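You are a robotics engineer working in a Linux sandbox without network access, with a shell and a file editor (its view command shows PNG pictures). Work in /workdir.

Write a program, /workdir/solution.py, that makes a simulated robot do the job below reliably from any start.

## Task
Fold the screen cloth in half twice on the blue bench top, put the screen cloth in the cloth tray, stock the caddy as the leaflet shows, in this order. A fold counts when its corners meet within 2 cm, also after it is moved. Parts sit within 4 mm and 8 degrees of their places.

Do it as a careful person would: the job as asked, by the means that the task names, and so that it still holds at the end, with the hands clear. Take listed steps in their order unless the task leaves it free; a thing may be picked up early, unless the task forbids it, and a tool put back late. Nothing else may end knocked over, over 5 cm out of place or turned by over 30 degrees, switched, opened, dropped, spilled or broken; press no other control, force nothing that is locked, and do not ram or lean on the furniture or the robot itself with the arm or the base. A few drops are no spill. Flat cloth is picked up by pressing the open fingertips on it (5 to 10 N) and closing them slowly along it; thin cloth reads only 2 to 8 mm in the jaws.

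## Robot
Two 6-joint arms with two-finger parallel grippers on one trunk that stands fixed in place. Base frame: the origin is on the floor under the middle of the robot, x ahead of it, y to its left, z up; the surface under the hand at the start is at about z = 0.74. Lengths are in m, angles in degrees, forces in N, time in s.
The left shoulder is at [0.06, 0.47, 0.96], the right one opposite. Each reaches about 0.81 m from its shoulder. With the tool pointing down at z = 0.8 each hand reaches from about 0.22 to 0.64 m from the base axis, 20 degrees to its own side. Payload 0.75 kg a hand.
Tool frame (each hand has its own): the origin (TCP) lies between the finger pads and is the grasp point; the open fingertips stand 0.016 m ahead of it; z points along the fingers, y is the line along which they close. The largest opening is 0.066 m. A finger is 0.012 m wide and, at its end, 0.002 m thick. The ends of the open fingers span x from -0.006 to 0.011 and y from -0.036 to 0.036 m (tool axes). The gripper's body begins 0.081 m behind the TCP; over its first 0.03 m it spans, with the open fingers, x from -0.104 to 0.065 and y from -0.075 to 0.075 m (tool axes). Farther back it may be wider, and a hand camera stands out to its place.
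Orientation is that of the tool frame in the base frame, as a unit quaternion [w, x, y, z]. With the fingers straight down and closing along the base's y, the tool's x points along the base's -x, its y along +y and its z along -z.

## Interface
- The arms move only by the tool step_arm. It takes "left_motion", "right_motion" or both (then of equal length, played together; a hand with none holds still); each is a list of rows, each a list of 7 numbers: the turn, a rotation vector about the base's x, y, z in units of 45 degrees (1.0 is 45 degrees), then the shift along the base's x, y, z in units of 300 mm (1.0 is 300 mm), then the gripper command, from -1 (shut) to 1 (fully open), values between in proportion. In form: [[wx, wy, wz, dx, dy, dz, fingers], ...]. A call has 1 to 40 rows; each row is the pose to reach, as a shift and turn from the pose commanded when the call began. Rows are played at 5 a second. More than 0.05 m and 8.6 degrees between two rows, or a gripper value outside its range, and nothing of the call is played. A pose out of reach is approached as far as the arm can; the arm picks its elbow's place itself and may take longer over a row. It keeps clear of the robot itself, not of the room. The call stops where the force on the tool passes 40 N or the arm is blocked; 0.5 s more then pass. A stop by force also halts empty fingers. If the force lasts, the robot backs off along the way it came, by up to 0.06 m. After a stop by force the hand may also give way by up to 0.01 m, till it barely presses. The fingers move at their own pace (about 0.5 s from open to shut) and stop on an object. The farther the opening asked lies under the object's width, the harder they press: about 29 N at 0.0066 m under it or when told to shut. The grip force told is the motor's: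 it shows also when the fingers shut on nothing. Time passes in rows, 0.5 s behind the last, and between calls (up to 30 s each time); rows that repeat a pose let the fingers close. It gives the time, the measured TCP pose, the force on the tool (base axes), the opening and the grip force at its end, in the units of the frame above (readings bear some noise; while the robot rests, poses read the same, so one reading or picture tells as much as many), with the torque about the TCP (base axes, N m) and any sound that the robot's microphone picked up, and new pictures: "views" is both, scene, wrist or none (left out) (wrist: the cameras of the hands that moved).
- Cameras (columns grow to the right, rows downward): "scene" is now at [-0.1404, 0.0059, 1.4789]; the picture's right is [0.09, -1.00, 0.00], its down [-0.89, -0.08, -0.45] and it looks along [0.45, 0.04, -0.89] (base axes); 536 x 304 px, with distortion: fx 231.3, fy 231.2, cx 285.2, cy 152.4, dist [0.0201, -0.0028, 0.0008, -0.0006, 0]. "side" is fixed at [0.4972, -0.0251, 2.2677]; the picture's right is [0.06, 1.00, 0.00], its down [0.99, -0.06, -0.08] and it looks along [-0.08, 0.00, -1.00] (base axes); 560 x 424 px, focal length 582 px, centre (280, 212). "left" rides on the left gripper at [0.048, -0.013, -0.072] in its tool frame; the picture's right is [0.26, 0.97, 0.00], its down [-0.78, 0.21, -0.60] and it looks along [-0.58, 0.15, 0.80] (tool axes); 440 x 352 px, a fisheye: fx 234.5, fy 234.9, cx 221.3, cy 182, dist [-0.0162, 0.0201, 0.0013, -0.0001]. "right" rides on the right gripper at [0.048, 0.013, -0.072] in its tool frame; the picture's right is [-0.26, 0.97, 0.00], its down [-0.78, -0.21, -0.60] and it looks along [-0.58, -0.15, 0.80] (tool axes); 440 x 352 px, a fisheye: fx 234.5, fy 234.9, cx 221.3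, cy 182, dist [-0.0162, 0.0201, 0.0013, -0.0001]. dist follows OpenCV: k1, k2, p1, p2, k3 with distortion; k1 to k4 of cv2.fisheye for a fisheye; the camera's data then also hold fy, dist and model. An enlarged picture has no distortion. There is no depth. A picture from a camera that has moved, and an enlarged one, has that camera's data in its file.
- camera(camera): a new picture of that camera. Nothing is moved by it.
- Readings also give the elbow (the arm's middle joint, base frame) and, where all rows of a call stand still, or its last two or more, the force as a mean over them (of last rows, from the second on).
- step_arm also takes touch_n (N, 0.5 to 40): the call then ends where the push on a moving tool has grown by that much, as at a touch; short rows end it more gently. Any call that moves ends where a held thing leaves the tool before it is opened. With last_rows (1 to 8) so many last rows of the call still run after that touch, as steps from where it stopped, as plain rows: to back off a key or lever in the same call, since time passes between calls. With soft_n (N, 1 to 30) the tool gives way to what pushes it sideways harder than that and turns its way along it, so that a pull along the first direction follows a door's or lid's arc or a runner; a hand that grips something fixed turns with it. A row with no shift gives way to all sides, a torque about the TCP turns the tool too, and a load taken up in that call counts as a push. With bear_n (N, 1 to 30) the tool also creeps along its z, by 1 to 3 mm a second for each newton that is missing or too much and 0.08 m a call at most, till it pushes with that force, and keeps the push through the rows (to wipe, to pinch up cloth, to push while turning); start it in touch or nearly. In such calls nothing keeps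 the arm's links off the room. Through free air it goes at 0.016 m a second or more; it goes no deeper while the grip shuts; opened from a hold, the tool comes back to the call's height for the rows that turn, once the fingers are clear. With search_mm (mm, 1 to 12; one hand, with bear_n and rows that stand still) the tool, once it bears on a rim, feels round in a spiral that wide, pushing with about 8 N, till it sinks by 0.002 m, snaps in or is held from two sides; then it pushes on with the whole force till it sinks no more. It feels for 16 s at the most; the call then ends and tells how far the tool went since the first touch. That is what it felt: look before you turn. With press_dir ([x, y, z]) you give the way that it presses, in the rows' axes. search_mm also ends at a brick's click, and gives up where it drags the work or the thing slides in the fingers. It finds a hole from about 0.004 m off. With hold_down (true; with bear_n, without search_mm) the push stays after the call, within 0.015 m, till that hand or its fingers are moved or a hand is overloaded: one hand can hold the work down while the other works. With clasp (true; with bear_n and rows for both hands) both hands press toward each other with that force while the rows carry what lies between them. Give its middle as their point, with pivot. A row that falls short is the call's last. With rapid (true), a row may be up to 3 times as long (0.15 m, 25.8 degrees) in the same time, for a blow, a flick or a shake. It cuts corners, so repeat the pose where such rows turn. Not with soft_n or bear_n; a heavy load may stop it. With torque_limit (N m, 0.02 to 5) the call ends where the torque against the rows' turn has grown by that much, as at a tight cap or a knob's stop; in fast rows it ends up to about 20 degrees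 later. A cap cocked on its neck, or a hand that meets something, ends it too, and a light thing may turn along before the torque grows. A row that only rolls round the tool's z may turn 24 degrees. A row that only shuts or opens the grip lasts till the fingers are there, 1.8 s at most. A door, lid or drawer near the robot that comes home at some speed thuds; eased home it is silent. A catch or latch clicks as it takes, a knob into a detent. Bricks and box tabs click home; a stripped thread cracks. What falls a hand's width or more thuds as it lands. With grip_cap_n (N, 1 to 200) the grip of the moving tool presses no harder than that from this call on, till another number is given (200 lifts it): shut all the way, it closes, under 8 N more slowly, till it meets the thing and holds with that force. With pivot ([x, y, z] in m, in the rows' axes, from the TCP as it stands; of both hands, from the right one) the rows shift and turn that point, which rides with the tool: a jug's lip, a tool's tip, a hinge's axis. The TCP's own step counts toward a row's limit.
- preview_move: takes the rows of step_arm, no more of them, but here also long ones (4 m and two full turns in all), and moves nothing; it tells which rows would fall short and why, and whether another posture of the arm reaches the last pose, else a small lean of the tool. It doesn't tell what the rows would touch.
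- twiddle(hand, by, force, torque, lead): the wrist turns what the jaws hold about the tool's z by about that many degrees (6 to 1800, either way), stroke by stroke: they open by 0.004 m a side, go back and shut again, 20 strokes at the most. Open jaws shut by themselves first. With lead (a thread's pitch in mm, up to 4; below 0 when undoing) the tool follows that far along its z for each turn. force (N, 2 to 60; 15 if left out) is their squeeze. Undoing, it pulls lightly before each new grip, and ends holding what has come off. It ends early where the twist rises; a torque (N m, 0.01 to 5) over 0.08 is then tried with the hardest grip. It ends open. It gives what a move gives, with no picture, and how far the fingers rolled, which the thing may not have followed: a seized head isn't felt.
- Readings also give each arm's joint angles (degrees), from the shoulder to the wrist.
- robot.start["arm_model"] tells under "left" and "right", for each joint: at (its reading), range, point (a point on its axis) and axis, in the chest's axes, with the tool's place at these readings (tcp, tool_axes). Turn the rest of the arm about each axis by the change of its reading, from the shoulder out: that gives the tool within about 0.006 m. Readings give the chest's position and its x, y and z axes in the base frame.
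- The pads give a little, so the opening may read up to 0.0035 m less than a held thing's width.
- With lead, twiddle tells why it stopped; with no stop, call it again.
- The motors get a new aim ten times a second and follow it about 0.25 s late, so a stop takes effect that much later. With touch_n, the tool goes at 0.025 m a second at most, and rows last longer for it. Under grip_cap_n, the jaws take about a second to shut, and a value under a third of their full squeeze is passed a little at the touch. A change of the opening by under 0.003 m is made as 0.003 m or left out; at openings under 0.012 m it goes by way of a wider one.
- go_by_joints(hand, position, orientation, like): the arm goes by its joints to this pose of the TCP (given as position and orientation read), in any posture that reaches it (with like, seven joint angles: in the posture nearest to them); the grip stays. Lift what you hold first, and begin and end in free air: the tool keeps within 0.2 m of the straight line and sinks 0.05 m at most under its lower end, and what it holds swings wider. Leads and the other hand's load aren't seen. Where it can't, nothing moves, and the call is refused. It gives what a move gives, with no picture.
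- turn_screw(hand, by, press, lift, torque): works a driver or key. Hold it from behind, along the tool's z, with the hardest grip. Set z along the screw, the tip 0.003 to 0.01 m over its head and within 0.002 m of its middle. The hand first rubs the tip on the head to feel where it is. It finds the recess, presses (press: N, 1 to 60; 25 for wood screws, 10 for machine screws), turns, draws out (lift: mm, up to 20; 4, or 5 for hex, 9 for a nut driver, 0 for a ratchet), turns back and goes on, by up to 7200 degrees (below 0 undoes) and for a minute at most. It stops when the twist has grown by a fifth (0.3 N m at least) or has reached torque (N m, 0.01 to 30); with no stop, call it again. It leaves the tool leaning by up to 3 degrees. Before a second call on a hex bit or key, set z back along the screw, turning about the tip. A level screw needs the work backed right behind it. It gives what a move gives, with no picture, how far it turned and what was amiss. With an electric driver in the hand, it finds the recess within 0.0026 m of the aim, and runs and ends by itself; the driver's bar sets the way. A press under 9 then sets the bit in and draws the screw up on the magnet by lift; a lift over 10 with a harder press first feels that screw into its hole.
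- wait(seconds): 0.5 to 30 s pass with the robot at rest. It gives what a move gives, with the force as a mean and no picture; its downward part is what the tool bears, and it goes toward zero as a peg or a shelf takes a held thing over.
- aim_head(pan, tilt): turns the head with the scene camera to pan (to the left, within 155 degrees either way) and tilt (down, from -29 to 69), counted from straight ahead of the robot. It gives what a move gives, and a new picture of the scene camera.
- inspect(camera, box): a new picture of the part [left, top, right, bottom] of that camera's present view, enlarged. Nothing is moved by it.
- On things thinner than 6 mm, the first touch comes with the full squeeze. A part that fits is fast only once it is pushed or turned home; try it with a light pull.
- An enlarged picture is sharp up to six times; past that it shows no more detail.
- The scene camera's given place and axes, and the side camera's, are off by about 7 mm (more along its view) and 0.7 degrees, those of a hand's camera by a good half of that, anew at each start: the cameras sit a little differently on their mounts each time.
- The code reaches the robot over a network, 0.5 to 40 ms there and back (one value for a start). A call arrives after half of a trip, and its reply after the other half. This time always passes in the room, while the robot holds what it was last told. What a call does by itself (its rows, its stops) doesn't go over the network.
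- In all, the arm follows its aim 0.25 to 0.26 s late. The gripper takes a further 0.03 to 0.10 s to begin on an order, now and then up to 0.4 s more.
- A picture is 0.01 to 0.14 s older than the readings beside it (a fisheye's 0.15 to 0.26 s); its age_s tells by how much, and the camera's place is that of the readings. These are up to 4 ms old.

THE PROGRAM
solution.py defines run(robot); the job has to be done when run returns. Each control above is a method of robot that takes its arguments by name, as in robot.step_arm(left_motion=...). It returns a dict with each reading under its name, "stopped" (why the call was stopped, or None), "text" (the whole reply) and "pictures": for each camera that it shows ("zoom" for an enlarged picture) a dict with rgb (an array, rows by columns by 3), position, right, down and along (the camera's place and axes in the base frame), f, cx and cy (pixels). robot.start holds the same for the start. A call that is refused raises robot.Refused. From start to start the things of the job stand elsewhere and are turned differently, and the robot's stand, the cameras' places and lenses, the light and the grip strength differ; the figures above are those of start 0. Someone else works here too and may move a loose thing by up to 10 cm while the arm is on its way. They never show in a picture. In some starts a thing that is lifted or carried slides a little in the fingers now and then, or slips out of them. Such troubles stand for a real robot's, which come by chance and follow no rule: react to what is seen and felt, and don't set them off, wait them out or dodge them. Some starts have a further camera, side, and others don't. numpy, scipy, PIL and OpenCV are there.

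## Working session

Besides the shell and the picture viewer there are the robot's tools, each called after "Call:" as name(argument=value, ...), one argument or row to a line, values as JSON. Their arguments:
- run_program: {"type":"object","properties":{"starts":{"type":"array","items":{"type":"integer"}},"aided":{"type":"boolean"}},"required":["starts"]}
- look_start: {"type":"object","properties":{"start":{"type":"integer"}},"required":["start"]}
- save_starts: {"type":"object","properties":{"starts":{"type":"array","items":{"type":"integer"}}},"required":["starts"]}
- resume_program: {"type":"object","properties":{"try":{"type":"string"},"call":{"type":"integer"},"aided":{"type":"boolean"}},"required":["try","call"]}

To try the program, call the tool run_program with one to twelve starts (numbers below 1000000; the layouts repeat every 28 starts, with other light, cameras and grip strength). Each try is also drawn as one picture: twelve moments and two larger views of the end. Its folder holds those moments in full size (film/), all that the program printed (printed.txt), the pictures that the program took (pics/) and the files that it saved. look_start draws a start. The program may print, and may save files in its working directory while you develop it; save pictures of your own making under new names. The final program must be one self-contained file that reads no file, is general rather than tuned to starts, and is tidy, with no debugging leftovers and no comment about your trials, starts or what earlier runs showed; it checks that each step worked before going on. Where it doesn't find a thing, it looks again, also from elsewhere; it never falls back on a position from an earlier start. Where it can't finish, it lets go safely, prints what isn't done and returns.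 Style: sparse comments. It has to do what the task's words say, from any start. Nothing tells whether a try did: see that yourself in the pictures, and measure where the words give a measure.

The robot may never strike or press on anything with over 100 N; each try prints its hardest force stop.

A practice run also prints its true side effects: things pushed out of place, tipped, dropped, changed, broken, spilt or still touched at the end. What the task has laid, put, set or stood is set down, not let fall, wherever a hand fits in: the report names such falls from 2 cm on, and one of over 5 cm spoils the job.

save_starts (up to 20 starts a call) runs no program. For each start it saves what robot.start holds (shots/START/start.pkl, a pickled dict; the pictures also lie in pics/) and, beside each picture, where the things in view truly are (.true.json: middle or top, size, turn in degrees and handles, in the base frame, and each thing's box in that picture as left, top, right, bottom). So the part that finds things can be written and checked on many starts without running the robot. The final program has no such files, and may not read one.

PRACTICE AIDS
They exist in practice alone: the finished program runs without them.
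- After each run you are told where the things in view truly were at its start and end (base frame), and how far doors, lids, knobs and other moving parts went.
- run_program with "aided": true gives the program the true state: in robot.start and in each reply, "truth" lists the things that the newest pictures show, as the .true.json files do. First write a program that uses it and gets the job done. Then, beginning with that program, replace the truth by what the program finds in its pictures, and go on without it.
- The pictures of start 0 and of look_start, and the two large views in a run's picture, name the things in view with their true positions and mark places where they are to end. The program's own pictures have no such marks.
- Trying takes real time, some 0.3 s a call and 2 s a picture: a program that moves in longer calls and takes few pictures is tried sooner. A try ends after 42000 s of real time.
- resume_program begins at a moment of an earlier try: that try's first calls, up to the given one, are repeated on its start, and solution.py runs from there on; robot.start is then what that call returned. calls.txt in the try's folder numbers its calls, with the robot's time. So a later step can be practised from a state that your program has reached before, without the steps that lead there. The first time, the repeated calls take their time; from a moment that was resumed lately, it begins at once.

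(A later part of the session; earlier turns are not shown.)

```bash
cd /workdir && cat src/b_rig.py src/c_room.py src/c_see.py
```

```text
class Arm:
    JOINTS = [0, 1, 3, 4, 5, 6]
    REACH = 0.592
    SAG = np.radians([0, -3.0, -1.27, -2.0, -0.95, 0])
    STICK = np.radians([[0.18, 0.33, 0.21, 0.16, 0.23, 0.21], [0, 1.82, 0.84, 0, 0, 0]])

    def __init__(self, start, hand):
        model, chest = start["arm_model"][hand], np.array(start["chest position"])
        self.home = np.radians(model["at"])[self.JOINTS]
        self.range = np.radians(model["range"])[self.JOINTS] + [0.025, -0.025]
        self.points = np.array(model["point"])[self.JOINTS] + chest
        self.dirs = unit(np.array(model["axis"])[self.JOINTS])
        self.tcp = np.array(model["tcp"]) + chest
        self.tool = Rotation.from_matrix(np.array(model["tool_axes"]).T).as_matrix()
        self.shoulder = self.points[1].copy()
        self.hand_length = norm(self.tcp - self.points[4])
        self.aim, self.doubt = None, 0.0
        self.order = float(np.clip(start[hand + "_finger_gap"], 0, FULL_GAP))

    def chain(self, q):
        R, t, points, dirs = np.eye(3), np.zeros(3), [], []
        for point, axis, angle in zip(self.points, self.dirs, q - self.home):
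            points.append(R @ point + t)
            dirs.append(R @ axis)
            Q = turn(dirs[-1] * angle)
            R, t = Q @ R, Q @ (t - points[-1]) + points[-1]
        return R @ self.tcp + t, R @ self.tool, np.array(points), np.array(dirs)

    def forward(self, q):
        return self.chain(q)[:2]

    def inverse(self, p, R, q, reach=REACH + 0.012):
        wrist = p - R[:, 2] * self.hand_length - self.points[1]
        p = p - unit(wrist) * max(0.0, norm(wrist) - reach)
        for _ in range(40):
            here, now, points, dirs = self.chain(q)
            miss = np.r_[p - here, turn_of(R @ now.T)]
            if np.abs(miss).max() < 2e-5:
                break
            J = np.c_[np.cross(dirs, here - points), dirs].T
            step = np.linalg.solve(J.T @ J + 1e-6 * np.eye(6), J.T @ miss)
            q = q + step / max(1.0, np.abs(step).max() / 0.3)
        return q

    def band(self, q):
        """A joint rests while its aim leads it by its sag, give or take its friction; both grow with the lever."""
        tcp, _, points, dirs = self.chain(q)
        lever = (np.cross(UP, np.array([tcp, points[4], points[4], tcp, tcp, tcp]) - points) * dirs).sum(1)
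        return self.SAG * lever, self.STICK[0] + self.STICK[1] * np.abs(lever)

    def aimed(self, q):
        return self.inverse(*self.aim, q)

    def guess_aim(self, q, sagged):
        self.aim, self.doubt = self.forward(q + sagged * self.band(q)[0]), 4.0

    def learn_aim(self, q, expected):
        """Corrects the reckoned aim by how far the joints are from where they should have come to rest."""
        limit = np.radians(0.4 + self.doubt)
        gain = self.doubt / (self.doubt + 1)
        self.aim = self.forward(self.aimed(q) + gain * np.clip(q - expected, -limit, limit))
        self.doubt = gain + 0.03

    def stretch(self, pose):
        return norm(pose[:3] - axes(pose)[:, 2] * self.hand_length - self.shoulder)

    def outward(self, xy):
        return bearing(np.asarray(xy)[..., :2] - self.shoulder[:2])

    def unwound(self, pose):
        """The same pose, its heading counted the way that the wrist can roll to it."""
        pose = np.array(pose, float)
        out = self.outward(pose)
        pose[3] = out + wrap(pose[3] - out)
        return pose


class Calibration:
    """Errors of the scene camera, the joints and the hand cameras, fitted to all that was seen."""
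    SPAN = {"scene": slice(0, 6), "left": slice(6, 21), "right": slice(21, 36)}
    HAND_SPREAD = np.r_[[0.005] * 3, np.radians([0.4] * 3 + [1.5, 1, 1, 3, 3, 2]), [0.008] * 3]
    SPREAD = np.r_[[0.009] * 3, np.radians([0.7] * 3), HAND_SPREAD, HAND_SPREAD]

    def __init__(self, arms):
        self.arms, self.x, self.terms = arms, np.zeros(36), []

    def joint_error(self, hand, x=None):
        x = (self.x if x is None else x)[self.SPAN[hand]]
        arm = self.arms[hand]
        return x[6:12], x[12:] + arm.tcp - arm.forward(arm.home + x[6:12])[0]

    def carried(self, hand, q, p, R, x=None):
        """Where something truly is that the readings at joints q put at p, R."""
        offset, shift = self.joint_error(hand, x)
        (a, A), (b, B) = self.arms[hand].forward(q), self.arms[hand].forward(q + offset)
        return B @ A.T @ (p - a) + b + shift, B @ A.T @ R

    def mounted(self, view, x):
        (p, R), error = view.given, x[self.SPAN[view.owner]]
        return p + R @ error[:3], R @ turn(error[3:6])

    def camera(self, view, x):
        p, R = self.mounted(view, x)
        return (p, R) if view.owner == "scene" else self.carried(view.owner, view.q, p, R, x)

    def place(self, view):
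        view.p, view.R = self.camera(view, self.x)
        if view.owner != "scene":
            view.tool = self.carried(view.owner, view.q, *view.read_tool)
        return view

    def add_tips(self, view, tips, pixels):
        p, R = view.read_tool
        points, rays = p + tips @ R.T, view.rays(pixels)

        def miss(x):
            c, C = self.mounted(view, x)
            return np.cross(unit((points - c) @ C), rays)[:, :2].ravel() / 0.004
        self.terms.append(((view.owner,), miss))

    def add_shared(self, view, pixels, scene, scene_pixels, z, spread, across=None):
        """Points on a level that both views show; with across, only that direction is known."""
        rays, scene_rays = view.rays(pixels), scene.rays(scene_pixels)

        def miss(x):
            d = meet_level(*self.camera(view, x), rays, z) - meet_level(*self.camera(scene, x), scene_rays, z)
            return (d.ravel() if across is None else (d * across).sum(1)) / spread
        self.terms.append(((view.owner, "scene"), miss))

    def solve(self, rounds=4):
        for _ in range(rounds):
            H, g = np.eye(36), self.x / self.SPREAD
            for owners, miss in self.terms:
                r = miss(self.x)
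                J = np.zeros((len(r), 36))
                for i in np.concatenate([np.arange(36)[self.SPAN[o]] for o in owners]):
                    x = self.x.copy()
                    x[i] += 1e-3 * self.SPREAD[i]
                    J[:, i] = (miss(x) - r) / 1e-3
                w = 1 / (1 + (r / 1.5) ** 2)
                H, g = H + J.T @ (J * w[:, None]), g + J.T @ (r * w)
            self.x = self.x - np.linalg.solve(H, g) * self.SPREAD
        for hand, arm in self.arms.items():
            arm.shoulder = arm.points[1] + self.joint_error(hand)[1]


class Rig:
    """The robot in calibrated poses, with the sag and friction of its joints made up for."""

    def __init__(self, robot):
        self.robot, self.reading = robot, dict(robot.start)
        self.arms = {hand: Arm(robot.start, hand) for hand in HANDS}
        self.calibration = Calibration(self.arms)
        self.whole, self.head = View(robot.start["pictures"]["scene"], "scene"), None
        for hand, arm in self.arms.items():
            arm.guess_aim(self.joints(hand), 0.8)

    def take(self, reply):
        self.reading.update(reply)
        return reply

    def read_tool(self, hand):
        w, x, y, z = self.reading[hand + "_orientation"]
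        return np.array(self.reading[hand + "_position"]), Rotation.from_quat([x, y, z, w]).as_matrix()

    def joints(self, hand):
        rough = np.radians(self.reading[hand + "_joint angles"])[Arm.JOINTS]
        return self.arms[hand].inverse(*self.read_tool(hand), rough)

    def pose(self, hand):
        true = self.calibration.carried(hand, self.joints(hand), *self.read_tool(hand))
        return self.arms[hand].unwound(pose_of(*true))

    def gap(self, hand):
        return self.reading[hand + "_finger_gap"]

    def aim_head(self, pan, tilt):
        if self.head != (pan, tilt):
            self.head = pan, tilt
            self.whole = View(self.take(self.robot.aim_head(pan=pan, tilt=tilt))["pictures"]["scene"], "scene")

    def scene(self):
        self.whole = View(self.robot.camera(camera="scene")["pictures"]["scene"], "scene")
        return self.calibration.place(self.whole)

    def zoom(self, points):
        """An enlarged scene picture that holds these points."""
        pixels = self.calibration.place(self.whole).pixel(np.reshape(points, (-1, 3)))
        size = self.whole.size
        half = size / 2 * np.clip(((np.ptp(pixels, axis=0) + 6) / size).max(), 1 / 6, 1)
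        middle = np.clip((pixels.min(0) + pixels.max(0)) / 2, half, size - half)
        box = [int(v) for v in np.r_[middle - half, middle + half]]
        return self.calibration.place(View(self.robot.inspect(camera="scene", box=box)["pictures"]["zoom"], "scene"))

    def wrist(self, hand, box=None):
        if box is None:
            view = View(self.robot.camera(camera=hand)["pictures"][hand], hand)
        else:
            view = View(self.robot.inspect(camera=hand, box=[int(v) for v in box])["pictures"]["zoom"], hand)
        view.q, view.read_tool, view.gap = self.joints(hand), self.read_tool(hand), self.gap(hand)
        return self.calibration.place(view)

    def send(self, steps, **options):
        """Plays rows of turn (radians), shift and opening, keeping track of the aims; False if they were cut short."""
        motions = {hand + "_motion": np.c_[rows[:, :3] / (np.pi / 4), rows[:, 3:6] / 0.3,
                                           np.clip(2 * rows[:, 6] / FULL_GAP - 1, -1, 1)].tolist() for hand, rows in steps.items()}
        reply = self.take(self.robot.step_arm(**motions, **options))
        short = "approached as far as" in reply["text"]
        for hand, arm in self.arms.items():
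            if hand in steps:
                last = steps[hand][-1]
                arm.aim, arm.order = (arm.aim[0] + last[3:6], turn(last[:3]) @ arm.aim[1]), last[6]
            if reply["stopped"] or short and hand in steps:
                arm.guess_aim(self.joints(hand), 0 if reply["stopped"] else 1)
        return not (reply["stopped"] or short)

    def move(self, paths, gaps=None, pace=0.03, rest=1, **options):
        """Leads each hand through its poses, all in step; False if the way was cut short."""
        paths = {h: np.array([self.pose(h)] + [self.arms[h].unwound(p) for p in np.reshape(path, (-1, 6))])
                 for h, path in paths.items()}
        spans = np.max([[norm(np.diff(p[:, :3], axis=0)), norm(np.diff(p[:, 3:], axis=0)) * 0.005] for p in paths.values()], axis=0)
        counts = (np.maximum(spans[0] / pace, spans[1] / 0.0275)).astype(int) + 1
        marks = np.concatenate([k + np.linspace(0, 1, n + 1)[1:] for k, n in enumerate(counts)])
        ease = [0.45, 0.13] if spans[:, -1].max() / counts[-1] > 0.009 else []
        marks = np.r_[marks[:-1], marks[-1] - np.array(ease + [0] * (rest + 1)) / counts[-1]]
        for hand, gap in (gaps or {}).items():
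            self.arms[hand].order = gap
        for part in np.array_split(marks, (len(marks) + 39) // 40):
            steps, expected = {}, {}
            for hand, path in paths.items():
                poses = np.array([np.interp(part, np.arange(len(path)), column) for column in path.T]).T
                steps[hand], expected[hand] = self.rows(hand, poses)
            if not self.send(steps, **options):
                return False
        for hand, q in expected.items():
            self.arms[hand].learn_aim(self.joints(hand), q)
        return True

    def rows(self, hand, poses):
        """Rows that bring the hand to these poses, and the joint angles that they should end in."""
        arm, q, rows = self.arms[hand], self.joints(hand), []
        offset, shift = self.calibration.joint_error(hand)
        sag, friction = arm.band(q)
        lead, expected, step = arm.aimed(q) - q - sag, q, np.zeros(6)
        for pose in poses:
            q_next = np.clip(arm.inverse(pose[:3] - shift, axes(pose), q + offset, Arm.REACH + 0.003) - offset, *arm.range.T)
            sag, friction = arm.band(q_next)
            lead, q = np.clip(lead + 30 * (q_next - q), -friction, friction), q_next
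            expected = np.clip(expected, q + lead - friction, q + lead + friction)
            p, R = arm.forward(q + sag + lead)
            change = np.r_[turn_of(R @ arm.aim[1].T @ turn(step[:3]).T), p - arm.aim[0] - step[3:]]
            change /= max(1.0, norm(change[:3]) / np.radians(8.4), norm(change[3:]) / 0.049)
            step = np.r_[turn_of(turn(change[:3]) @ turn(step[:3])), step[3:] + change[3:]]
            rows.append([*step, arm.order])
        return np.array(rows), expected

    def push(self, steps, **options):
        """Plain rows of turn (degrees), shift and opening, which keep whatever the hand bears on."""
        return self.send({hand: np.reshape(rows, (-1, 7)) * np.r_[[np.pi / 180] * 3, [1] * 4] for hand, rows in steps.items()}, **options)

    def press(self, goals, force):
        """Lowers hands that are on their way down till they bear on what lies under them; True if all do.

        The push comes from the shoulder alone, so that the fingers do not creep.
        """
        free = {hand: np.clip(self.reading[hand + "_force"][2], 2, 7) for hand in goals}
        for _ in range(12):
            steps = {}
            for hand, goal in goals.items():
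                pose, load = self.pose(hand), self.reading[hand + "_force"][2] - free[hand]
                if load < force - 1.5:
                    fall, lever = np.clip(pose[2] - goal[2], 0, 0.006) * (load < 2), pose[:3] - self.arms[hand].shoulder
                    swing = np.cross(UP, lever) / (lever[:2] @ lever[:2]) * min((force - load) / STIFFNESS * 0.8, 0.006 - fall)
                    level = np.clip(np.degrees(turn_of(axes(goal) @ axes(pose).T)) * [0.5, 0.5, 0], -0.5, 0.5)
                    steps[hand] = [*level + np.degrees(swing), *np.cross(swing, lever) - fall * UP, self.arms[hand].order]
            if not steps or not self.push(steps):
                return not steps
        return False

    def grip(self, gaps, rows=1, rest=0, **options):
        steps = {hand: np.r_[np.linspace(self.arms[hand].order, gap, rows + 1)[1:], [gap] * rest] for hand, gap in gaps.items()}
        return self.send({hand: np.c_[np.zeros((len(step), 6)), step] for hand, step in steps.items()}, **options)


def block(low, high, step=0.016):
    sides = [np.linspace(a, b, int(np.ceil((b - a) / step)) + 1) for a, b in zip(low, high)]
    return np.stack(np.meshgrid(*sides), -1).reshape(-1, 3)


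FINGER = np.array([[TIP, 0.006, 0.002], [-0.007, 0.013, 0.012], [-0.027, 0.020, 0.022], [-0.037, 0.024, 0.026],
                   [-0.050, 0.030, 0.028], [-0.075, 0.022, 0.028]])
BODY = {hand: np.vstack([block([-0.022, -0.077, -0.074], [0.022, 0.077, -0.074]),
                         block([-0.037, -0.077, -0.094], [0.033, 0.077, -0.094]),
                         block([0.041, y - 0.014, -0.097], [0.069, y + 0.014, -0.069], 0.028),
                         block([-0.115, -0.022, -0.14], [-0.06, 0.022, -0.097], 0.028),
                         *[at(0.037 * toward(np.arange(0, 360, 45)), z) for z in (-0.12, -0.15, -0.18)]])
        for hand, y in zip(HANDS, (-0.016, 0.016))}


def finger_points(side, gap):
    levels = np.arange(TIP, -0.076, -0.0113)
    wide, thick = (np.interp(-levels, -FINGER[:, 0], FINGER[:, k]) for k in (1, 2))
    return np.vstack([np.c_[PAD_X + x * wide, side * (gap / 2 + y * thick), levels]
                      for x, y in ((-1, 0.2), (-1, 1), (0, 1), (1, 1), (1, 0.2))])


def hand_points(hand, gap):
    """Points on the hand's outside, in its tool frame."""
    return np.vstack([finger_points(-1, gap), finger_points(1, gap), BODY[hand]])


class Solid:
    """An upright box with rounded corners; without sides it is a cylinder."""

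    def __init__(self, centre, top, sides=(0, 0), radius=0.0, angle=0.0):
        self.centre, self.top, self.angle = np.array(centre[:2], float), top, angle
        self.half, self.radius = np.array(sides) / 2, radius

    def distance(self, points):
        out = np.abs(spun(points[..., :2] - self.centre, -self.angle)) - self.half
        beside = norm(np.maximum(out, 0)) + np.minimum(out.max(-1), 0) - self.radius
        above = points[..., 2] - self.top
        return np.hypot(np.maximum(beside, 0), np.maximum(above, 0)) + np.minimum(np.maximum(beside, above), 0)


TRUNK = Solid((0, 0), 0.84, (0.36, 1.4))


def clearance(points, solids):
    return min([0.1] + [solid.distance(points).min() for solid in solids])


def swept(hand, poses, gap):
    points = hand_points(hand, gap)
    return np.vstack([points @ axes(pose).T + pose[:3] for pose in poses])


FINGER_RIM = np.array([[0.0108, 0.0068, 0.005], [0.0082, 0.0005, TIP], [-0.0023, 0.0, TIP], [-0.0062, 0.001, 0.005]])


def find_tips(views):
    """The outer corners of the two open fingertips: tool points and their pixels."""
    view = views[-1]
    (p, R), (c, C) = view.read_tool, view.given
    light = blur(np.log(np.max([v.rgb.max(2) for v in views], axis=0) + 20), 0.7)
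    shifts = np.stack(np.meshgrid(*[np.arange(-24, 24.1, 0.5)] * 2), -1).reshape(-1, 2)
    tips, pixels = [], []
    for side in (-1, 1):
        rim = (FINGER_RIM + [0, view.gap / 2, 0]) * [1, side, 1]
        rim_pixels = view.centre + view.f * view.bend((p + rim @ R.T - c) @ C)
        score = 0
        for a, b in zip(rim_pixels[:-1], rim_pixels[1:]):
            out = left_of(unit(b - a)) * -np.sign(cross2(b - a, rim_pixels.mean(0) - a))
            line = np.linspace(a, b, 10)[1:-1] + shifts[:, None]
            score = score + np.minimum(sample(light, line + 1.2 * out) - sample(light, line - 1.2 * out), 0.8).mean(1)
        if score.max() < 0.8:
            return None
        tips.append(rim[1])
        pixels.append(rim_pixels[1] + shifts[score.argmax()])
    return np.array(tips), np.array(pixels)


def yellow(rgb):
    r, g, b = np.moveaxis(rgb, -1, 0)
    return (g - b > 0.2 * g + 12) & (g > 0.64 * r) & (g < 1.08 * r) & (r > 0.42 * np.percentile(r, 97))


def blue(rgb):
    r, g, b = np.moveaxis(rgb, -1, 0)
    return (b - r > 0.3 * b + 6) & (b > 1.1 * g) & (g > 1.1 * r)


def pale(rgb):
    return (np.ptp(rgb, axis=-1) < 0.22 * rgb.max(-1)) & (rgb.max(-1) > 0.45 * np.percentile(rgb.max(-1), 97))


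def largest(mask):
    count, labels, stats, _ = cv2.connectedComponentsWithStats(mask.astype(np.uint8))
    return labels == 1 + stats[1:, cv2.CC_STAT_AREA].argmax() if count > 1 else np.zeros_like(mask, bool)


def cloth_rim(view, ground=blue):
    """Pixels where the cloth borders on what it lies on, and their outward directions."""
    rgb = blur(view.rgb, 0.8)
    contours = cv2.findContours(yellow(rgb).astype(np.uint8), cv2.RETR_EXTERNAL, cv2.CHAIN_APPROX_NONE)[0]
    if not contours:
        return np.zeros((0, 2)), np.zeros((0, 2))
    least = max(map(cv2.contourArea, contours)) / 12
    rims = [gaussian_filter1d(c[:, 0].astype(float), 1.5, axis=0, mode="wrap") for c in contours if cv2.contourArea(c) >= least]
    rim = np.vstack(rims)
    out = left_of(unit(np.vstack([np.roll(r, -3, 0) - np.roll(r, 3, 0) for r in rims])))
    steps = np.arange(-4, 4.1, 0.25)
    across = sample(rgb[..., 0] - rgb[..., 2], rim[:, None] + out[:, None] * steps[:, None])
    inner, outer = across[:, :4].mean(1, keepdims=True), across[:, -4:].mean(1, keepdims=True)
    share = np.clip((across - outer) / np.maximum(inner - outer, 1), 0, 1).mean(1)
    good = (sample(ground(rgb).astype(np.float32), rim + 4 * out) > 0.9) & view.shows(rim, 6)
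    return (rim + out * (8.25 * share - 4.125)[:, None])[good], out[good]


def rim_on_bench(view, pixels, out, z=CLOTH_Z):
    points = view.ground(pixels, z)
    normals = left_of(unit(view.ground(pixels + left_of(out), z) - points))
    return points, normals * np.sign((normals * (view.ground(pixels + out, z) - points)).sum(1))[:, None]


def match_rim(rig, view, scene):
    """Ties a hand camera to the scene camera by the cloth's rim; False if they do not agree."""
    calibration = rig.calibration
    scene_pixels, scene_out = cloth_rim(scene)
    pixels, out = cloth_rim(view)
    if min(len(pixels), len(scene_pixels)) < 60:
        return False
    known, known_normals = rim_on_bench(calibration.place(scene), scene_pixels, scene_out)
    keep = np.linspace(0, len(pixels) - 1, 60).astype(int)
    pixels, out = pixels[keep], out[keep]
    tree = cKDTree(np.c_[known, 0.04 * known_normals])
    before = calibration.x.copy(), list(calibration.terms)
    for reach, spread in ((0.06, 0.02), (0.025, 0.008), (0.012, 0.003)):
        points, normals = rim_on_bench(calibration.place(view), pixels, out)
        distance, nearest = tree.query(np.c_[points, 0.04 * normals])
        good = distance < reach
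        if good.sum() < 20:
            calibration.x, calibration.terms = before
            return False
        calibration.terms = list(before[1])
        calibration.add_shared(view, pixels[good], scene, scene_pixels[nearest[good]], CLOTH_Z, spread,
                               known_normals[nearest[good]])
        calibration.solve(2)
    calibration.place(scene)
    return True


def quad_corners(points, normals):
    """Corners, anticlockwise, of the square rim, of which one side may be hidden; None if more is."""
    if len(points) < 40:
        return None
    outs = toward(np.degrees(np.angle(np.exp(4j * np.radians(bearing(normals))).sum())) / 4 + np.array([0, 90, 180, 270]))
    sides = [points[normals @ out > 0.85] for out in outs]
    sides = [side[np.abs(side @ out - np.median(side @ out)) < 0.02] if len(side) else side for side, out in zip(sides, outs)]
    seen = [len(side) > 8 and np.ptp(side @ left_of(out)) > 0.1 for side, out in zip(sides, outs)]
    if sum(seen) < 3:
        return None
    sides = [sides[k] if seen[k] else sides[k - 2] + outs[k] * (CLOTH_SIDE - 0.002) for k in range(4)]
    corners = []
    for pair in ((0, 1), (1, 2), (2, 3), (3, 0)):
        corner = sum(outs[k] * np.median(sides[k] @ outs[k]) for k in pair)
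        for _ in range(2):
            lines = []
            for k in pair:
                far = norm(sides[k] - corner)
                near = sides[k][far <= max(0.07, far.min() + 0.06, np.sort(far)[5])].astype(np.float32)
                dx, dy, x, y = cv2.fitLine(near, cv2.DIST_L1, 0, 1e-4, 1e-3)[:, 0]
                lines.append(([-dy, dx], dx * y - dy * x))
            corner = np.linalg.lstsq(*map(np.array, zip(*lines)), rcond=None)[0]
        corners.append(corner)
    return np.array(corners, float)
```

```bash
cd /workdir && cat src/c_things.py src/d_bench.py
```

```text
# Log red over green, log blue over green, log brightness over the bench's; then their spreads.
SHADES = {"bench": (-0.41, 0.33, -0.1, 0.11, 0.1, 0.45), "black": (0.0, 0.03, -0.9, 0.08, 0.08, 0.33),
          "grey": (-0.04, 0.06, -0.35, 0.08, 0.08, 0.45), "white": (-0.02, 0.0, 0.25, 0.08, 0.07, 0.42),
          "teal": (-1.05, 0.05, -0.2, 0.3, 0.1, 0.6), "green": (-0.76, -0.42, -0.4, 0.2, 0.2, 0.6),
          "orange": (0.6, -0.85, 0.1, 0.13, 0.25, 0.6), "pink": (0.38, 0.18, 0.1, 0.13, 0.09, 0.55),
          "purple": (0.32, 0.7, -0.2, 0.17, 0.17, 0.6), "red": (0.95, 0.1, -0.1, 0.25, 0.14, 0.6)}
BENCH_TONE = np.array([-0.39, 0.325, 0])
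CADDY_TOP = BENCH + 0.0288
HOLE_FLOOR = BENCH + 0.005
RING = 0.0045


def unhidden(view):
    """The pixels that neither the robot's plate nor the fingers cover."""
    grid = np.stack(np.meshgrid(*[np.arange(4, n + 4, 8) for n in view.size]), -1)
    behind = view.ground(grid, TRUNK.top)[..., 0] if view.p[2] > TRUNK.top else np.ones(grid.shape[:2])
    mask = (cv2.resize(behind, None, fx=8, fy=8)[:view.size[1], :view.size[0]] > TRUNK.half[0] + 0.005).astype(np.uint8)
    if view.owner != "scene":
        p, R = view.tool
        for side in (-1, 1):
            points = finger_points(side, view.gap)
            for level in np.arange(TIP, -0.04, -0.0113):
                pixels = view.pixel(p + points[np.abs(points[:, 2] - level + 0.006) < 0.008] @ R.T)
                cv2.fillConvexPoly(mask, cv2.convexHull(np.clip(pixels, -4000, 4000).astype(np.int32)), 0)
    return grown(mask, -2).astype(np.float32)


def likeness(view, shade):
    """How well each pixel shows a shade, from 0 to 1; "any" tells which pixels count.

    The bench is the colour standard, and it tints what lies in shadow.
    """
    if not view.likeness:
        r, g, b = np.moveaxis(np.log(blur(view.rgb, 0.6) + 12), -1, 0)
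        seen = np.stack([r - g, b - g, np.maximum(np.maximum(r, g), b)], -1)
        bench = (np.abs(seen[..., :2] - BENCH_TONE[:2]) < 0.2).all(-1)
        seen -= np.median(seen[bench], axis=0) - BENCH_TONE if bench.mean() > 0.03 else [0, 0, np.log(135)]
        view.likeness["any"] = unhidden(view)
        for name, s in SHADES.items():
            off = seen - s[:3]
            if name != "bench":
                tint = np.clip(off @ BENCH_TONE / (BENCH_TONE @ BENCH_TONE), 0, np.clip(0.15 - 0.5 * off[..., 2], 0, 0.4))
                off -= tint[..., None] * BENCH_TONE
            far = ((off / s[3:]) ** 2).sum(-1)
            view.likeness[name] = np.exp(-far ** 1.5 / 6).astype(np.float32) * view.likeness["any"]
    return view.likeness[shade]


def facing(eye, axis):
    """Axes of a round thing: toward the eye, sideways, along it."""
    side = unit(np.cross(axis, eye))
    return np.stack([np.cross(side, axis), side, np.broadcast_to(axis, side.shape)], -2)


class Part:
    """A round thing: its hole in the caddy, where it is held, and its outline as height, radius, shade; all in mm."""

    def __init__(self, name, hole, hold, *outline):
        self.name, self.hole, self.hold, self.shade = name, np.array(hole) / 1000, hold / 1000, outline[0][2]
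        self.levels, self.radii = np.array([point[:2] for point in outline]).T / 1000
        self.shades = [point[2] for point in outline]
        self.height, self.radius = self.levels[-1], self.radii[0]
        self.ring = self.radius + 0.0015 + RING / 2
        self.bands = []
        for k in range(1, len(outline)):
            if k == 1 or self.shades[k] != self.shades[k - 1]:
                self.bands.append((self.shades[k], []))
            (r0, r1), (z0, z1) = self.radii[k - 1:k + 1], self.levels[k - 1:k + 1]
            count = int(np.hypot(r1 - r0, z1 - z0) / 0.014) + 1
            for share in (np.arange(count) + 0.5) / count:
                r, z = r0 + (r1 - r0) * share, z0 + (z1 - z0) * share
                for c, s in toward(np.array([-52, 0, 52] + [130, -130] * int(r1 == 0))):
                    self.bands[-1][1].append((r * c, r * s, z, (z1 - z0) * c * r / count, (r0 - r1) * r / count))
        for side in (-1, 1):
            self.bands.append(("bench", [(0, side * (self.radius + 0.005), z, 1e-4, 5e-5) for z in np.linspace(0.1, 0.9, 4) * self.height]))
        self.bands.append(("bench", [(self.radius + 0.006, 0, 0, 1e-4, 1e-4), (-max(self.radii[-2], 0.01) - 0.006, 0, self.height, 1e-4, 1e-4)]))

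    def width(self, z):
        return 2 * np.interp(z, self.levels, self.radii)

    def evidence(self, views, feet, axis=UP):
        """How well the pictures bear out that the part is there, from 0 to 1; every band has to fit."""
        eyes = [unit(view.p - feet - axis * self.height / 2) for view in views]
        frames = [facing(eye, axis) for eye in eyes]
        total = weights = 0
        for shade, marks in self.bands:
            marks, fit, seen, area = np.array(marks), 0, 0, 1e-9
            for view, eye, frame in zip(views, eyes, frames):
                pixels = view.pixel(feet[..., None, :] + marks[:, :3] @ frame)
                shown = np.maximum((frame[..., ::2, :] * eye[..., None, :]).sum(-1) @ marks[:, 3:].T, 0)
                fit = fit + (sample(likeness(view, shade), pixels) * shown).sum(-1)
                seen = seen + (sample(likeness(view, "any"), pixels) * shown).sum(-1)
                area = area + shown.sum(-1)
            least = 0.25 if shade == "bench" else 0.04
            total = total + np.sqrt(area) * np.log(least + (1 - least) * (fit + 0.02 * area) / (seen + 0.1 * area))
            weights = weights + np.sqrt(area)
        return np.exp(total / weights)

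    def edges(self, eye, foot, axis):
        """The visible edges: points from the foot, ways out of the shade and along the edge, and the shades."""
        frame = facing(eye - foot, axis)
        eye = frame @ (eye - foot)
        found, hidden_below = [], 2
        for k in range(1, len(self.levels)):
            (r0, r1), (z0, z1), shade = self.radii[k - 1:k + 1], self.levels[k - 1:k + 1], self.shades[k]
            hidden = (r0 + (r1 - r0) / (z1 - z0 + 1e-6) * (eye[2] - z0)) / eye[0]
            if z1 - z0 > 0.005 and abs(hidden) < 0.8:
                for z in np.arange(z0 + 0.002, z1, 0.004):
                    for c, s in toward(np.degrees(np.arccos(hidden)) * np.array([-1, 1])):
                        found.append((shade, [c * self.width(z) / 2, s * self.width(z) / 2, z], [c, s, 0], [(r1 - r0) * c, (r1 - r0) * s, z1 - z0]))
            for c, s in toward(np.arange(0, 360, 7.5 if k == 1 else 15)) if r0 > 0.006 else ():
                if c > hidden + max(0.35, 0.004 / eye[0]) and (c < hidden_below or shade != self.shades[k - 1]):
                    found.append((shade, [r0 * c, r0 * s, z0], unit([(r0 - r1) * c, (r0 - r1) * s, z0 - z1]), [-s, c, 0]))
            hidden_below = hidden
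        shades, *vectors = map(np.array, zip(*found))
        sight = vectors[0][:, None] + (eye - vectors[0])[:, None] * np.linspace(0.02, 0.6, 30)[:, None]
        free = ((norm(sight[..., :2]) > self.width(sight[..., 2]) / 2 - 0.0005) | (sight[..., 2] > self.height)).all(1)
        return *(v[free] @ frame for v in vectors), shades[free]

    def opening(self, play):
        return self.width(self.hold - 0.008) + play

    def solids(self, foot):
        """The standing part as a stack of cylinders."""
        steps = [k for k in range(len(self.levels) - 1) if self.radii[k] > self.radii[k + 1:].max() + 0.0015]
        return [Solid(foot, foot[2] + (self.levels[k] + self.levels[k + 1]) / 2, radius=self.radii[k:].max()) for k in steps]


# In the leaflet's order.
PARTS = [
    Part("screen spray", (-28.9, 31), 66, (0, 16, "teal"), (43, 16, "teal"), (66, 16, "white"), (78.5, 16, "teal"),
         (81.5, 11, "teal"), (93, 11, "white"), (93, 7, "white"), (108, 7, "white"), (108, 0, "white")),
    Part("solvent bottle", (-88.2, 31), 58, (0, 19, "white"), (38.5, 19, "white"), (61, 19, "black"), (69, 19, "white"),
         (80, 10, "white"), (92.5, 10, "black"), (92.5, 5, "black"), (106, 2, "black"), (106, 0, "black")),
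    Part("air blower", (86.65, 31), 46, (0, 22, "orange"), (44, 22, "orange"), (55, 19.2, "orange"), (64, 13, "orange"),
         (69, 7.5, "orange"), (108, 2, "black"), (108, 0, "black")),
    Part("finger cot tube", (25.4, 31), 58, (0, 14.5, "grey"), (32, 14.5, "grey"), (54.6, 14.5, "white"), (60, 14.5, "grey"),
         (70, 15, "black"), (70, 0, "black")),
    Part("sticker tub", (86.65, -34.5), 50, (0, 17.5, "pink"), (49.4, 17.5, "pink"), (58, 18, "white"), (58, 0, "white")),
    Part("inspection torch", (25.4, -34.5), 78, (0, 11.5, "purple"), (64.5, 11.5, "purple"), (72, 14, "purple"), (84, 14, "black"),
         (84, 11, "black"), (84, 0, "grey")),
    Part("lens brush", (-28.9, -34.5), 47, (0, 10.5, "red"), (49.6, 10.5, "red"), (52, 7.5, "red"), (62, 6.5, "any"),
         (80, 9, "black"), (80, 0, "black")),
    Part("swab tube", (-88.2, -34.5), 72, (0, 13, "green"), (41, 13, "green"), (64, 13, "white"), (74, 13, "green"),
         (86, 13.5, "white"), (86, 0, "white"))]


def climb(score, start, steps, rounds=3):
    """The best place near a start, by grids that get finer."""
    grid = np.stack(np.meshgrid(*[np.arange(-2, 3)] * len(steps)), -1).reshape(-1, len(steps))
    for k in range(rounds):
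        places = start + grid * steps / 2 ** k
        scores = score(places)
        start = places[scores.argmax()]
    return start, scores.max()


def find_standing(part, views, low, high, solids=()):
    """The likeliest foot of a standing part between two corners and beside some solids, and how sure that is."""
    def score(xy):
        return part.evidence(views, at(xy, BENCH))
    places = block([*low, BENCH], [*high, BENCH], 0.005)
    for solid in solids:
        places = places[solid.distance(places + 0.02 * UP) > 0.005]
    best = places[np.argsort(-score(places))[:5], :2]
    xy, sure = max((climb(score, xy, [0.003] * 2) for xy in best), key=lambda found: found[1])
    return at(xy, BENCH), sure


def fit_edges(view, place, freedoms, outs, alongs, shades, reaches):
    """Moves a model, place(change), till its edges lie on the picture's; a change of 1 is a likely one."""
    change, tones = np.zeros(freedoms), np.log(blur(view.rgb, 0.8) + 30)
    for reach in reaches:
        points = place(change)
        pixels, scale = view.pixel(points), view.f[0] / norm(points - view.p).mean()
        normals = left_of(unit(view.pixel(points + 0.001 * unit(alongs)) - pixels))
        normals *= np.sign((normals * (view.pixel(points + 0.001 * outs) - pixels)).sum(1))[:, None]
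        steps, half = np.arange(-reach * scale - 0.5, reach * scale + 0.6, 0.25), max(1.5, 0.0008 * scale)
        line = pixels[:, None] + normals[:, None] * steps[:, None]

        def drop(image, by):
            return sample(image, line - by * normals[:, None]) - sample(image, line + by * normals[:, None])
        fits = sum(drop(likeness(view, shade), half) * (shades == shade)[:, None] for shade in set(shades))
        response = np.sqrt(np.maximum(fits, 0)) * norm(drop(tones, 0.7)) * (sample(likeness(view, "any"), line + half * normals[:, None]) > 0.9)
        best = response.argmax(1)
        good = (fits[np.arange(len(best)), best] > 0.15) & (response.max(1) > 0.03) & (best > 0) & (best < len(steps) - 1)
        found, noise = line[np.arange(len(best)), best], max(0.4, 0.15 * reach * scale)

        def miss(x):
            d = ((view.pixel(place(x)) - found) * normals).sum(1)[good] / noise
            return np.r_[0.5 * np.sign(d) * np.sqrt(np.log1p(d * d)), x]
        change = least_squares(miss, change, method="lm").x
    return change, good & (np.abs(((view.pixel(place(change)) - found) * normals).sum(1)) < 2 * noise)


def fit_part(part, view, foot, axis, ways, turns, reaches, above=-1.0):
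    """The part's foot and axis by its edges, and the share of them found; it may shift along ways and turn about its hold."""
    edges = part.edges(view.p, foot, axis)
    points, outs, alongs, shades = (column[edges[0] @ axis > above] for column in edges)
    ways, turns, hold = np.reshape(ways, (-1, 3)), np.reshape(turns, (-1, 3)), axis * part.hold

    def place(change, points=points):
        return foot + hold + change[:len(ways)] @ ways + (points - hold) @ turn(change[len(ways):] @ turns).T
    change, found = fit_edges(view, place, len(ways) + len(turns), outs, alongs, shades, reaches)
    foot, top = place(change, np.array([[0, 0, 0], axis]))
    return foot, top - foot, found.mean()


def fit_caddy(view, caddy, reaches):
    """The middles of the holes by the edges of their rings, and the share of each ring found."""
    holes = at(caddy[:2] + spun([part.hole for part in PARTS], caddy[2]), CADDY_TOP)
    ways, middle = at(toward(np.arange(0, 360, 15)), 0), holes.mean(0)
    rows = [(hole + way * (part.ring + side * RING / 2), side * way, np.cross(UP, way), part.shade)
            for hole, part in zip(holes, PARTS) for way in ways for side in (-1, 1)]
    points, outs, alongs, shades = map(np.array, zip(*rows))

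    def place(change, points=points):
        return middle + change[:3] * [0.006, 0.006, 0.003] + (points - middle) @ turn(change[3:] * np.radians([0.8, 0.8, 3])).T
    change, found = fit_edges(view, place, 6, outs, alongs, shades, reaches)
    return place(change, holes), found.reshape(len(PARTS), -1).mean(1)


def plan_view(image, view, low, high, z, step):
    """A picture redrawn on a level, rows along x and columns along y."""
    xy = np.stack(np.meshgrid(*[np.arange(a, b, step) for a, b in zip(low, high)], indexing="ij"), -1)
    return sample(image, view.pixel(at(xy, z))), xy


def find_caddy(views, low, high, step=0.002):
    """The caddy's middle and angle by its coloured rings, and how sure that is."""
    offsets = np.arange(-17, 18) * step
    distance, rings = np.hypot(*np.meshgrid(offsets, offsets)), []
    for part in PARTS:
        plans, xy = zip(*[plan_view(likeness(view, part.shade), view, low, high, CADDY_TOP, step) for view in views])
        on, off = np.abs(distance - part.ring) < 0.002, np.abs(np.abs(distance - part.ring) - 0.006) < 0.002
        rings.append(blur(np.maximum(cv2.filter2D(np.mean(plans, axis=0), -1, on / on.sum() - off / off.sum()), 0), 0.8))

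    def score(places):
        return np.mean([sample(ring, ((places[:, :2] + spun(part.hole, places[:, 2]) - low) / step)[:, ::-1])
                        for part, ring in zip(PARTS, rings)], axis=0)
    angles = np.arange(0, 360, 1.5)
    places = np.vstack([np.c_[xy[0].reshape(-1, 2)[ring.argmax()] - spun(part.hole, angles), angles] for part, ring in zip(PARTS, rings)])
    return climb(score, places[score(places).argmax()], [0.002, 0.002, 1.0], 4)


def fit_standing(part, view, foot):
    foot, _, share = fit_part(part, view, foot, UP, np.diag([0.004, 0.004, 0.002]), [], (0.005, 0.0025, 0.0015))
    return foot, share


PARK = {"left": np.array([0.35, 0.52, 1.04, 0, 0, 0]), "right": np.array([0.32, -0.6, 1.04, 0, 0, 0])}
LOOKOUTS = np.array([[0.27, -0.3, 1.0, 0, -5, 0], [0.33, -0.52, 1.0, 60, 0, 0], [0.36, -0.1, 1.0, -70, 0, 0]])
RIGHT_SIDE = np.array([[0.17, -0.66], [0.74, 0.14]])
LEFT_SIDE = np.array([[0.17, 0.05], [0.72, 0.74]])
TRAY_SIDE, TRAY_TOP = 0.22, BENCH + 0.025


class Frame:
    """Plane axes: u at an angle from the base's x, v to its left."""

    def __init__(self, origin, angle):
        self.origin, self.angle = np.array(origin[:2], float), angle
        self.u = toward(angle)
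        self.v = left_of(self.u)

    def xy(self, s, t=0.0):
        return self.origin + np.multiply.outer(s, self.u) + np.multiply.outer(t, self.v)

    def local(self, xy):
        return spun(np.asarray(xy)[..., :2] - self.origin, -self.angle)


def between(a, b, share):
    return Frame(a.origin + (b.origin - a.origin) * share, a.angle + (b.angle - a.angle) * share)


def area(low, high, z=BENCH):
    return block([*low, z], [*high, z], 9)


def around(xy, half):
    return area(xy - half, xy + half)


def go(rig, paths, gaps=None, **options):
    if not rig.move(paths, gaps, **options):
        raise Failed("an arm was held up on its way")


def park(rig, *hands):
    paths = {}
    for hand in hands:
        pose = rig.pose(hand)
        paths[hand] = [raised(pose, max(0, BENCH + 0.21 - pose[2])), PARK[hand]]
    go(rig, paths, pace=0.04)


def find_tray(view, step=0.002):
    pale = sum(likeness(view, shade) for shade in ("white", "grey")) + yellow(view.rgb)
    plan, xy = plan_view(pale.astype(np.float32), view, *LEFT_SIDE, TRAY_TOP - 0.008, step)
    for outline in cv2.findContours(grown(grown(plan > 0.3, 2), -2).astype(np.uint8), cv2.RETR_EXTERNAL, cv2.CHAIN_APPROX_SIMPLE)[0]:
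        middle, sides, angle = cv2.minAreaRect(outline)
        if (np.abs(np.array(sides) * step - TRAY_SIDE - 0.012) < 0.022).all() and cv2.contourArea(outline) > 0.88 * np.prod(sides):
            return Frame(LEFT_SIDE[0] + np.array(middle[::-1]) * step, (45 - angle) % 90 - 45)
    return None


def find_edge(view):
    """From which x on the bench top is seen."""
    plan, xy = plan_view(likeness(view, "bench"), view, (0.17, LEFT_SIDE[0, 1]), (0.4, 0.55), BENCH, 0.002)
    return xy[((plan > 0.2).mean(1) > 0.3).argmax(), 0, 0]


def caddy_at(place):
    return Solid(place[:2], CADDY_TOP, (0.24, 0.125), angle=place[2])


class Backdrop:
    """The large things at the back of the bench, which lean away from their outline in a scene picture."""

    def __init__(self, view):
        free = likeness(view, "bench") + yellow(view.rgb)
        plan, xy = plan_view(free.astype(np.float32), view, (0.56, -0.2), (0.8, 0.2), BENCH, 0.004)
        self.outline = cKDTree(np.vstack([xy[grown(grown(plan < 0.1, -8), 8)], [9, 9]]))

    def distance(self, points):
        return self.outline.query(points[..., :2], distance_upper_bound=0.1)[0] + 0.5 * (points[..., 2] - BENCH) - 0.006


class Bench:
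    """Where the things were last seen; parts holds the feet of those that stand on the bench."""

    def __init__(self, rig):
        self.rig, self.parts, self.seated, self.caddy, self.tray, self.edge = rig, {}, [], None, None, None
        self.caddy_drawn = False

    def hole(self, part):
        return at(self.caddy[:2] + spun(part.hole, self.caddy[2]), HOLE_FLOOR)

    def solids(self, but=()):
        tray = Solid(self.tray.origin, TRAY_TOP, (TRAY_SIDE, TRAY_SIDE), angle=self.tray.angle)
        feet = [(part, foot) for part, foot in self.parts.items() if part not in but] + [(part, self.hole(part)) for part in self.seated]
        return [TRUNK, caddy_at(self.caddy), tray] + [solid for part, foot in feet for solid in part.solids(foot)]

    def see_tray(self):
        for pan in (0, 25):
            self.rig.aim_head(pan, 50)
            view = self.rig.zoom(area(*LEFT_SIDE))
            self.tray, self.edge = find_tray(view), find_edge(view)
            note("tray", self, view)
            if self.tray is not None:
                return self.rig.aim_head(0, 50)
        raise Failed("the cloth tray is not to be seen")

    def survey(self, held=None):
        """Finds the caddy and the standing parts, from more sides as long as one is missing."""
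        park(self.rig, "right")
        self.rig.aim_head(0, 50)
        views, wanted = [self.rig.zoom(area(*RIGHT_SIDE, BENCH + 0.04))], [part for part in PARTS if part not in self.seated + [held]]
        for pose in LOOKOUTS:
            go(self.rig, {"right": pose}, rest=2, pace=0.04)
            views.append(self.rig.wrist("right"))
            self.caddy, sure = find_caddy(views, *RIGHT_SIDE)
            found = {part: find_standing(part, views, *RIGHT_SIDE, self.solids(PARTS)) for part in wanted}
            self.parts = {part: foot for part, (foot, evidence) in found.items() if evidence > 0.4}
            note("parts", self, sure, found, views)
            if sure > 0.1 - 0.008 * len(self.seated) and len(self.parts) == len(wanted):
                return

    def is_disturbed(self, view):
        """Whether a hand camera sees a standing part away from its place."""
        found = [(find_standing(part, [view], foot[:2] - 0.11, foot[:2] + 0.11, self.solids([part])), foot) for part, foot in self.parts.items()]
        note("others", " ".join("%.2f/%.0f" % (sure, 1000 * norm(now - foot)) for (now, sure), foot in found))
        return any(sure > 0.6 and norm(now - foot) > 0.03 for (now, sure), foot in found)


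def see_cloth(rig):
    """An enlarged picture of the cloth."""
    for pan in (0, 20, -20):
        rig.aim_head(pan, 50)
        whole = rig.scene()
        plan, xy = plan_view(yellow(whole.rgb).astype(np.float32), whole, (0.17, -0.4), (0.8, 0.5), BENCH, 0.005)
        points = xy[largest(plan > 0.5)]
        if len(points) > 400:
            return rig.zoom(area(points.min(0) - 0.04, points.max(0) + 0.04))
    raise Failed("the screen cloth is not to be seen")


def corners_in(rig, view):
    """The spread cloth's corners: far left, near left, near right, far right."""
    corners = quad_corners(*rim_on_bench(rig.calibration.place(view), *cloth_rim(view)))
    if corners is None:
        raise Failed("the screen cloth does not lie spread out")
    return corners


def has_moved(rig, before, now):
    """Whether the cloth's rim, as far as it is seen now, has left its place."""
    (known, known_normals), (points, normals) = (rim_on_bench(rig.calibration.place(view), *cloth_rim(view)) for view in (before, now))
    return len(points) > 40 and np.mean(cKDTree(np.c_[known, 0.02 * known_normals]).query(np.c_[points, 0.02 * normals])[0] > 0.008) > 0.3


def calibrate(rig, hand, side):
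    """Ties a hand to the scene camera by looking at the cloth from four sides."""
    arm = rig.arms[hand]
    for _ in range(3):
        scene, views = see_cloth(rig), []
        middle = corners_in(rig, scene).mean(0)
        for back, aside, z, twist, tilt, roll in ((0.01, 0.19, 0.92, -10, 0, 0), (0.12, 0.16, 0.99, -25, 10, 8),
                                                  (0.13, 0.1, 0.91, 30, 0, -8), (0.19, -0.04, 0.96, -15, 12, 0)):
            out = np.array([max(0.27, middle[0] - back), middle[1] + side * aside]) - arm.shoulder[:2]
            xy = arm.shoulder[:2] + unit(out) * min(norm(out), 0.55)
            go(rig, {hand: np.r_[xy, z, bearing(middle - xy) + side * twist, tilt, side * roll]}, rest=2, pace=0.04)
            views.append(rig.wrist(hand))
        park(rig, hand)
        tips = find_tips(views)
        if tips is not None and not has_moved(rig, scene, rig.zoom(around(middle, 0.25))):
            rig.calibration.add_tips(views[-1], *tips)
            if sum(match_rim(rig, view, scene) for view in views) >= 3:
                return
    raise Failed(f"the {hand} hand's camera does not agree with the head's")
```

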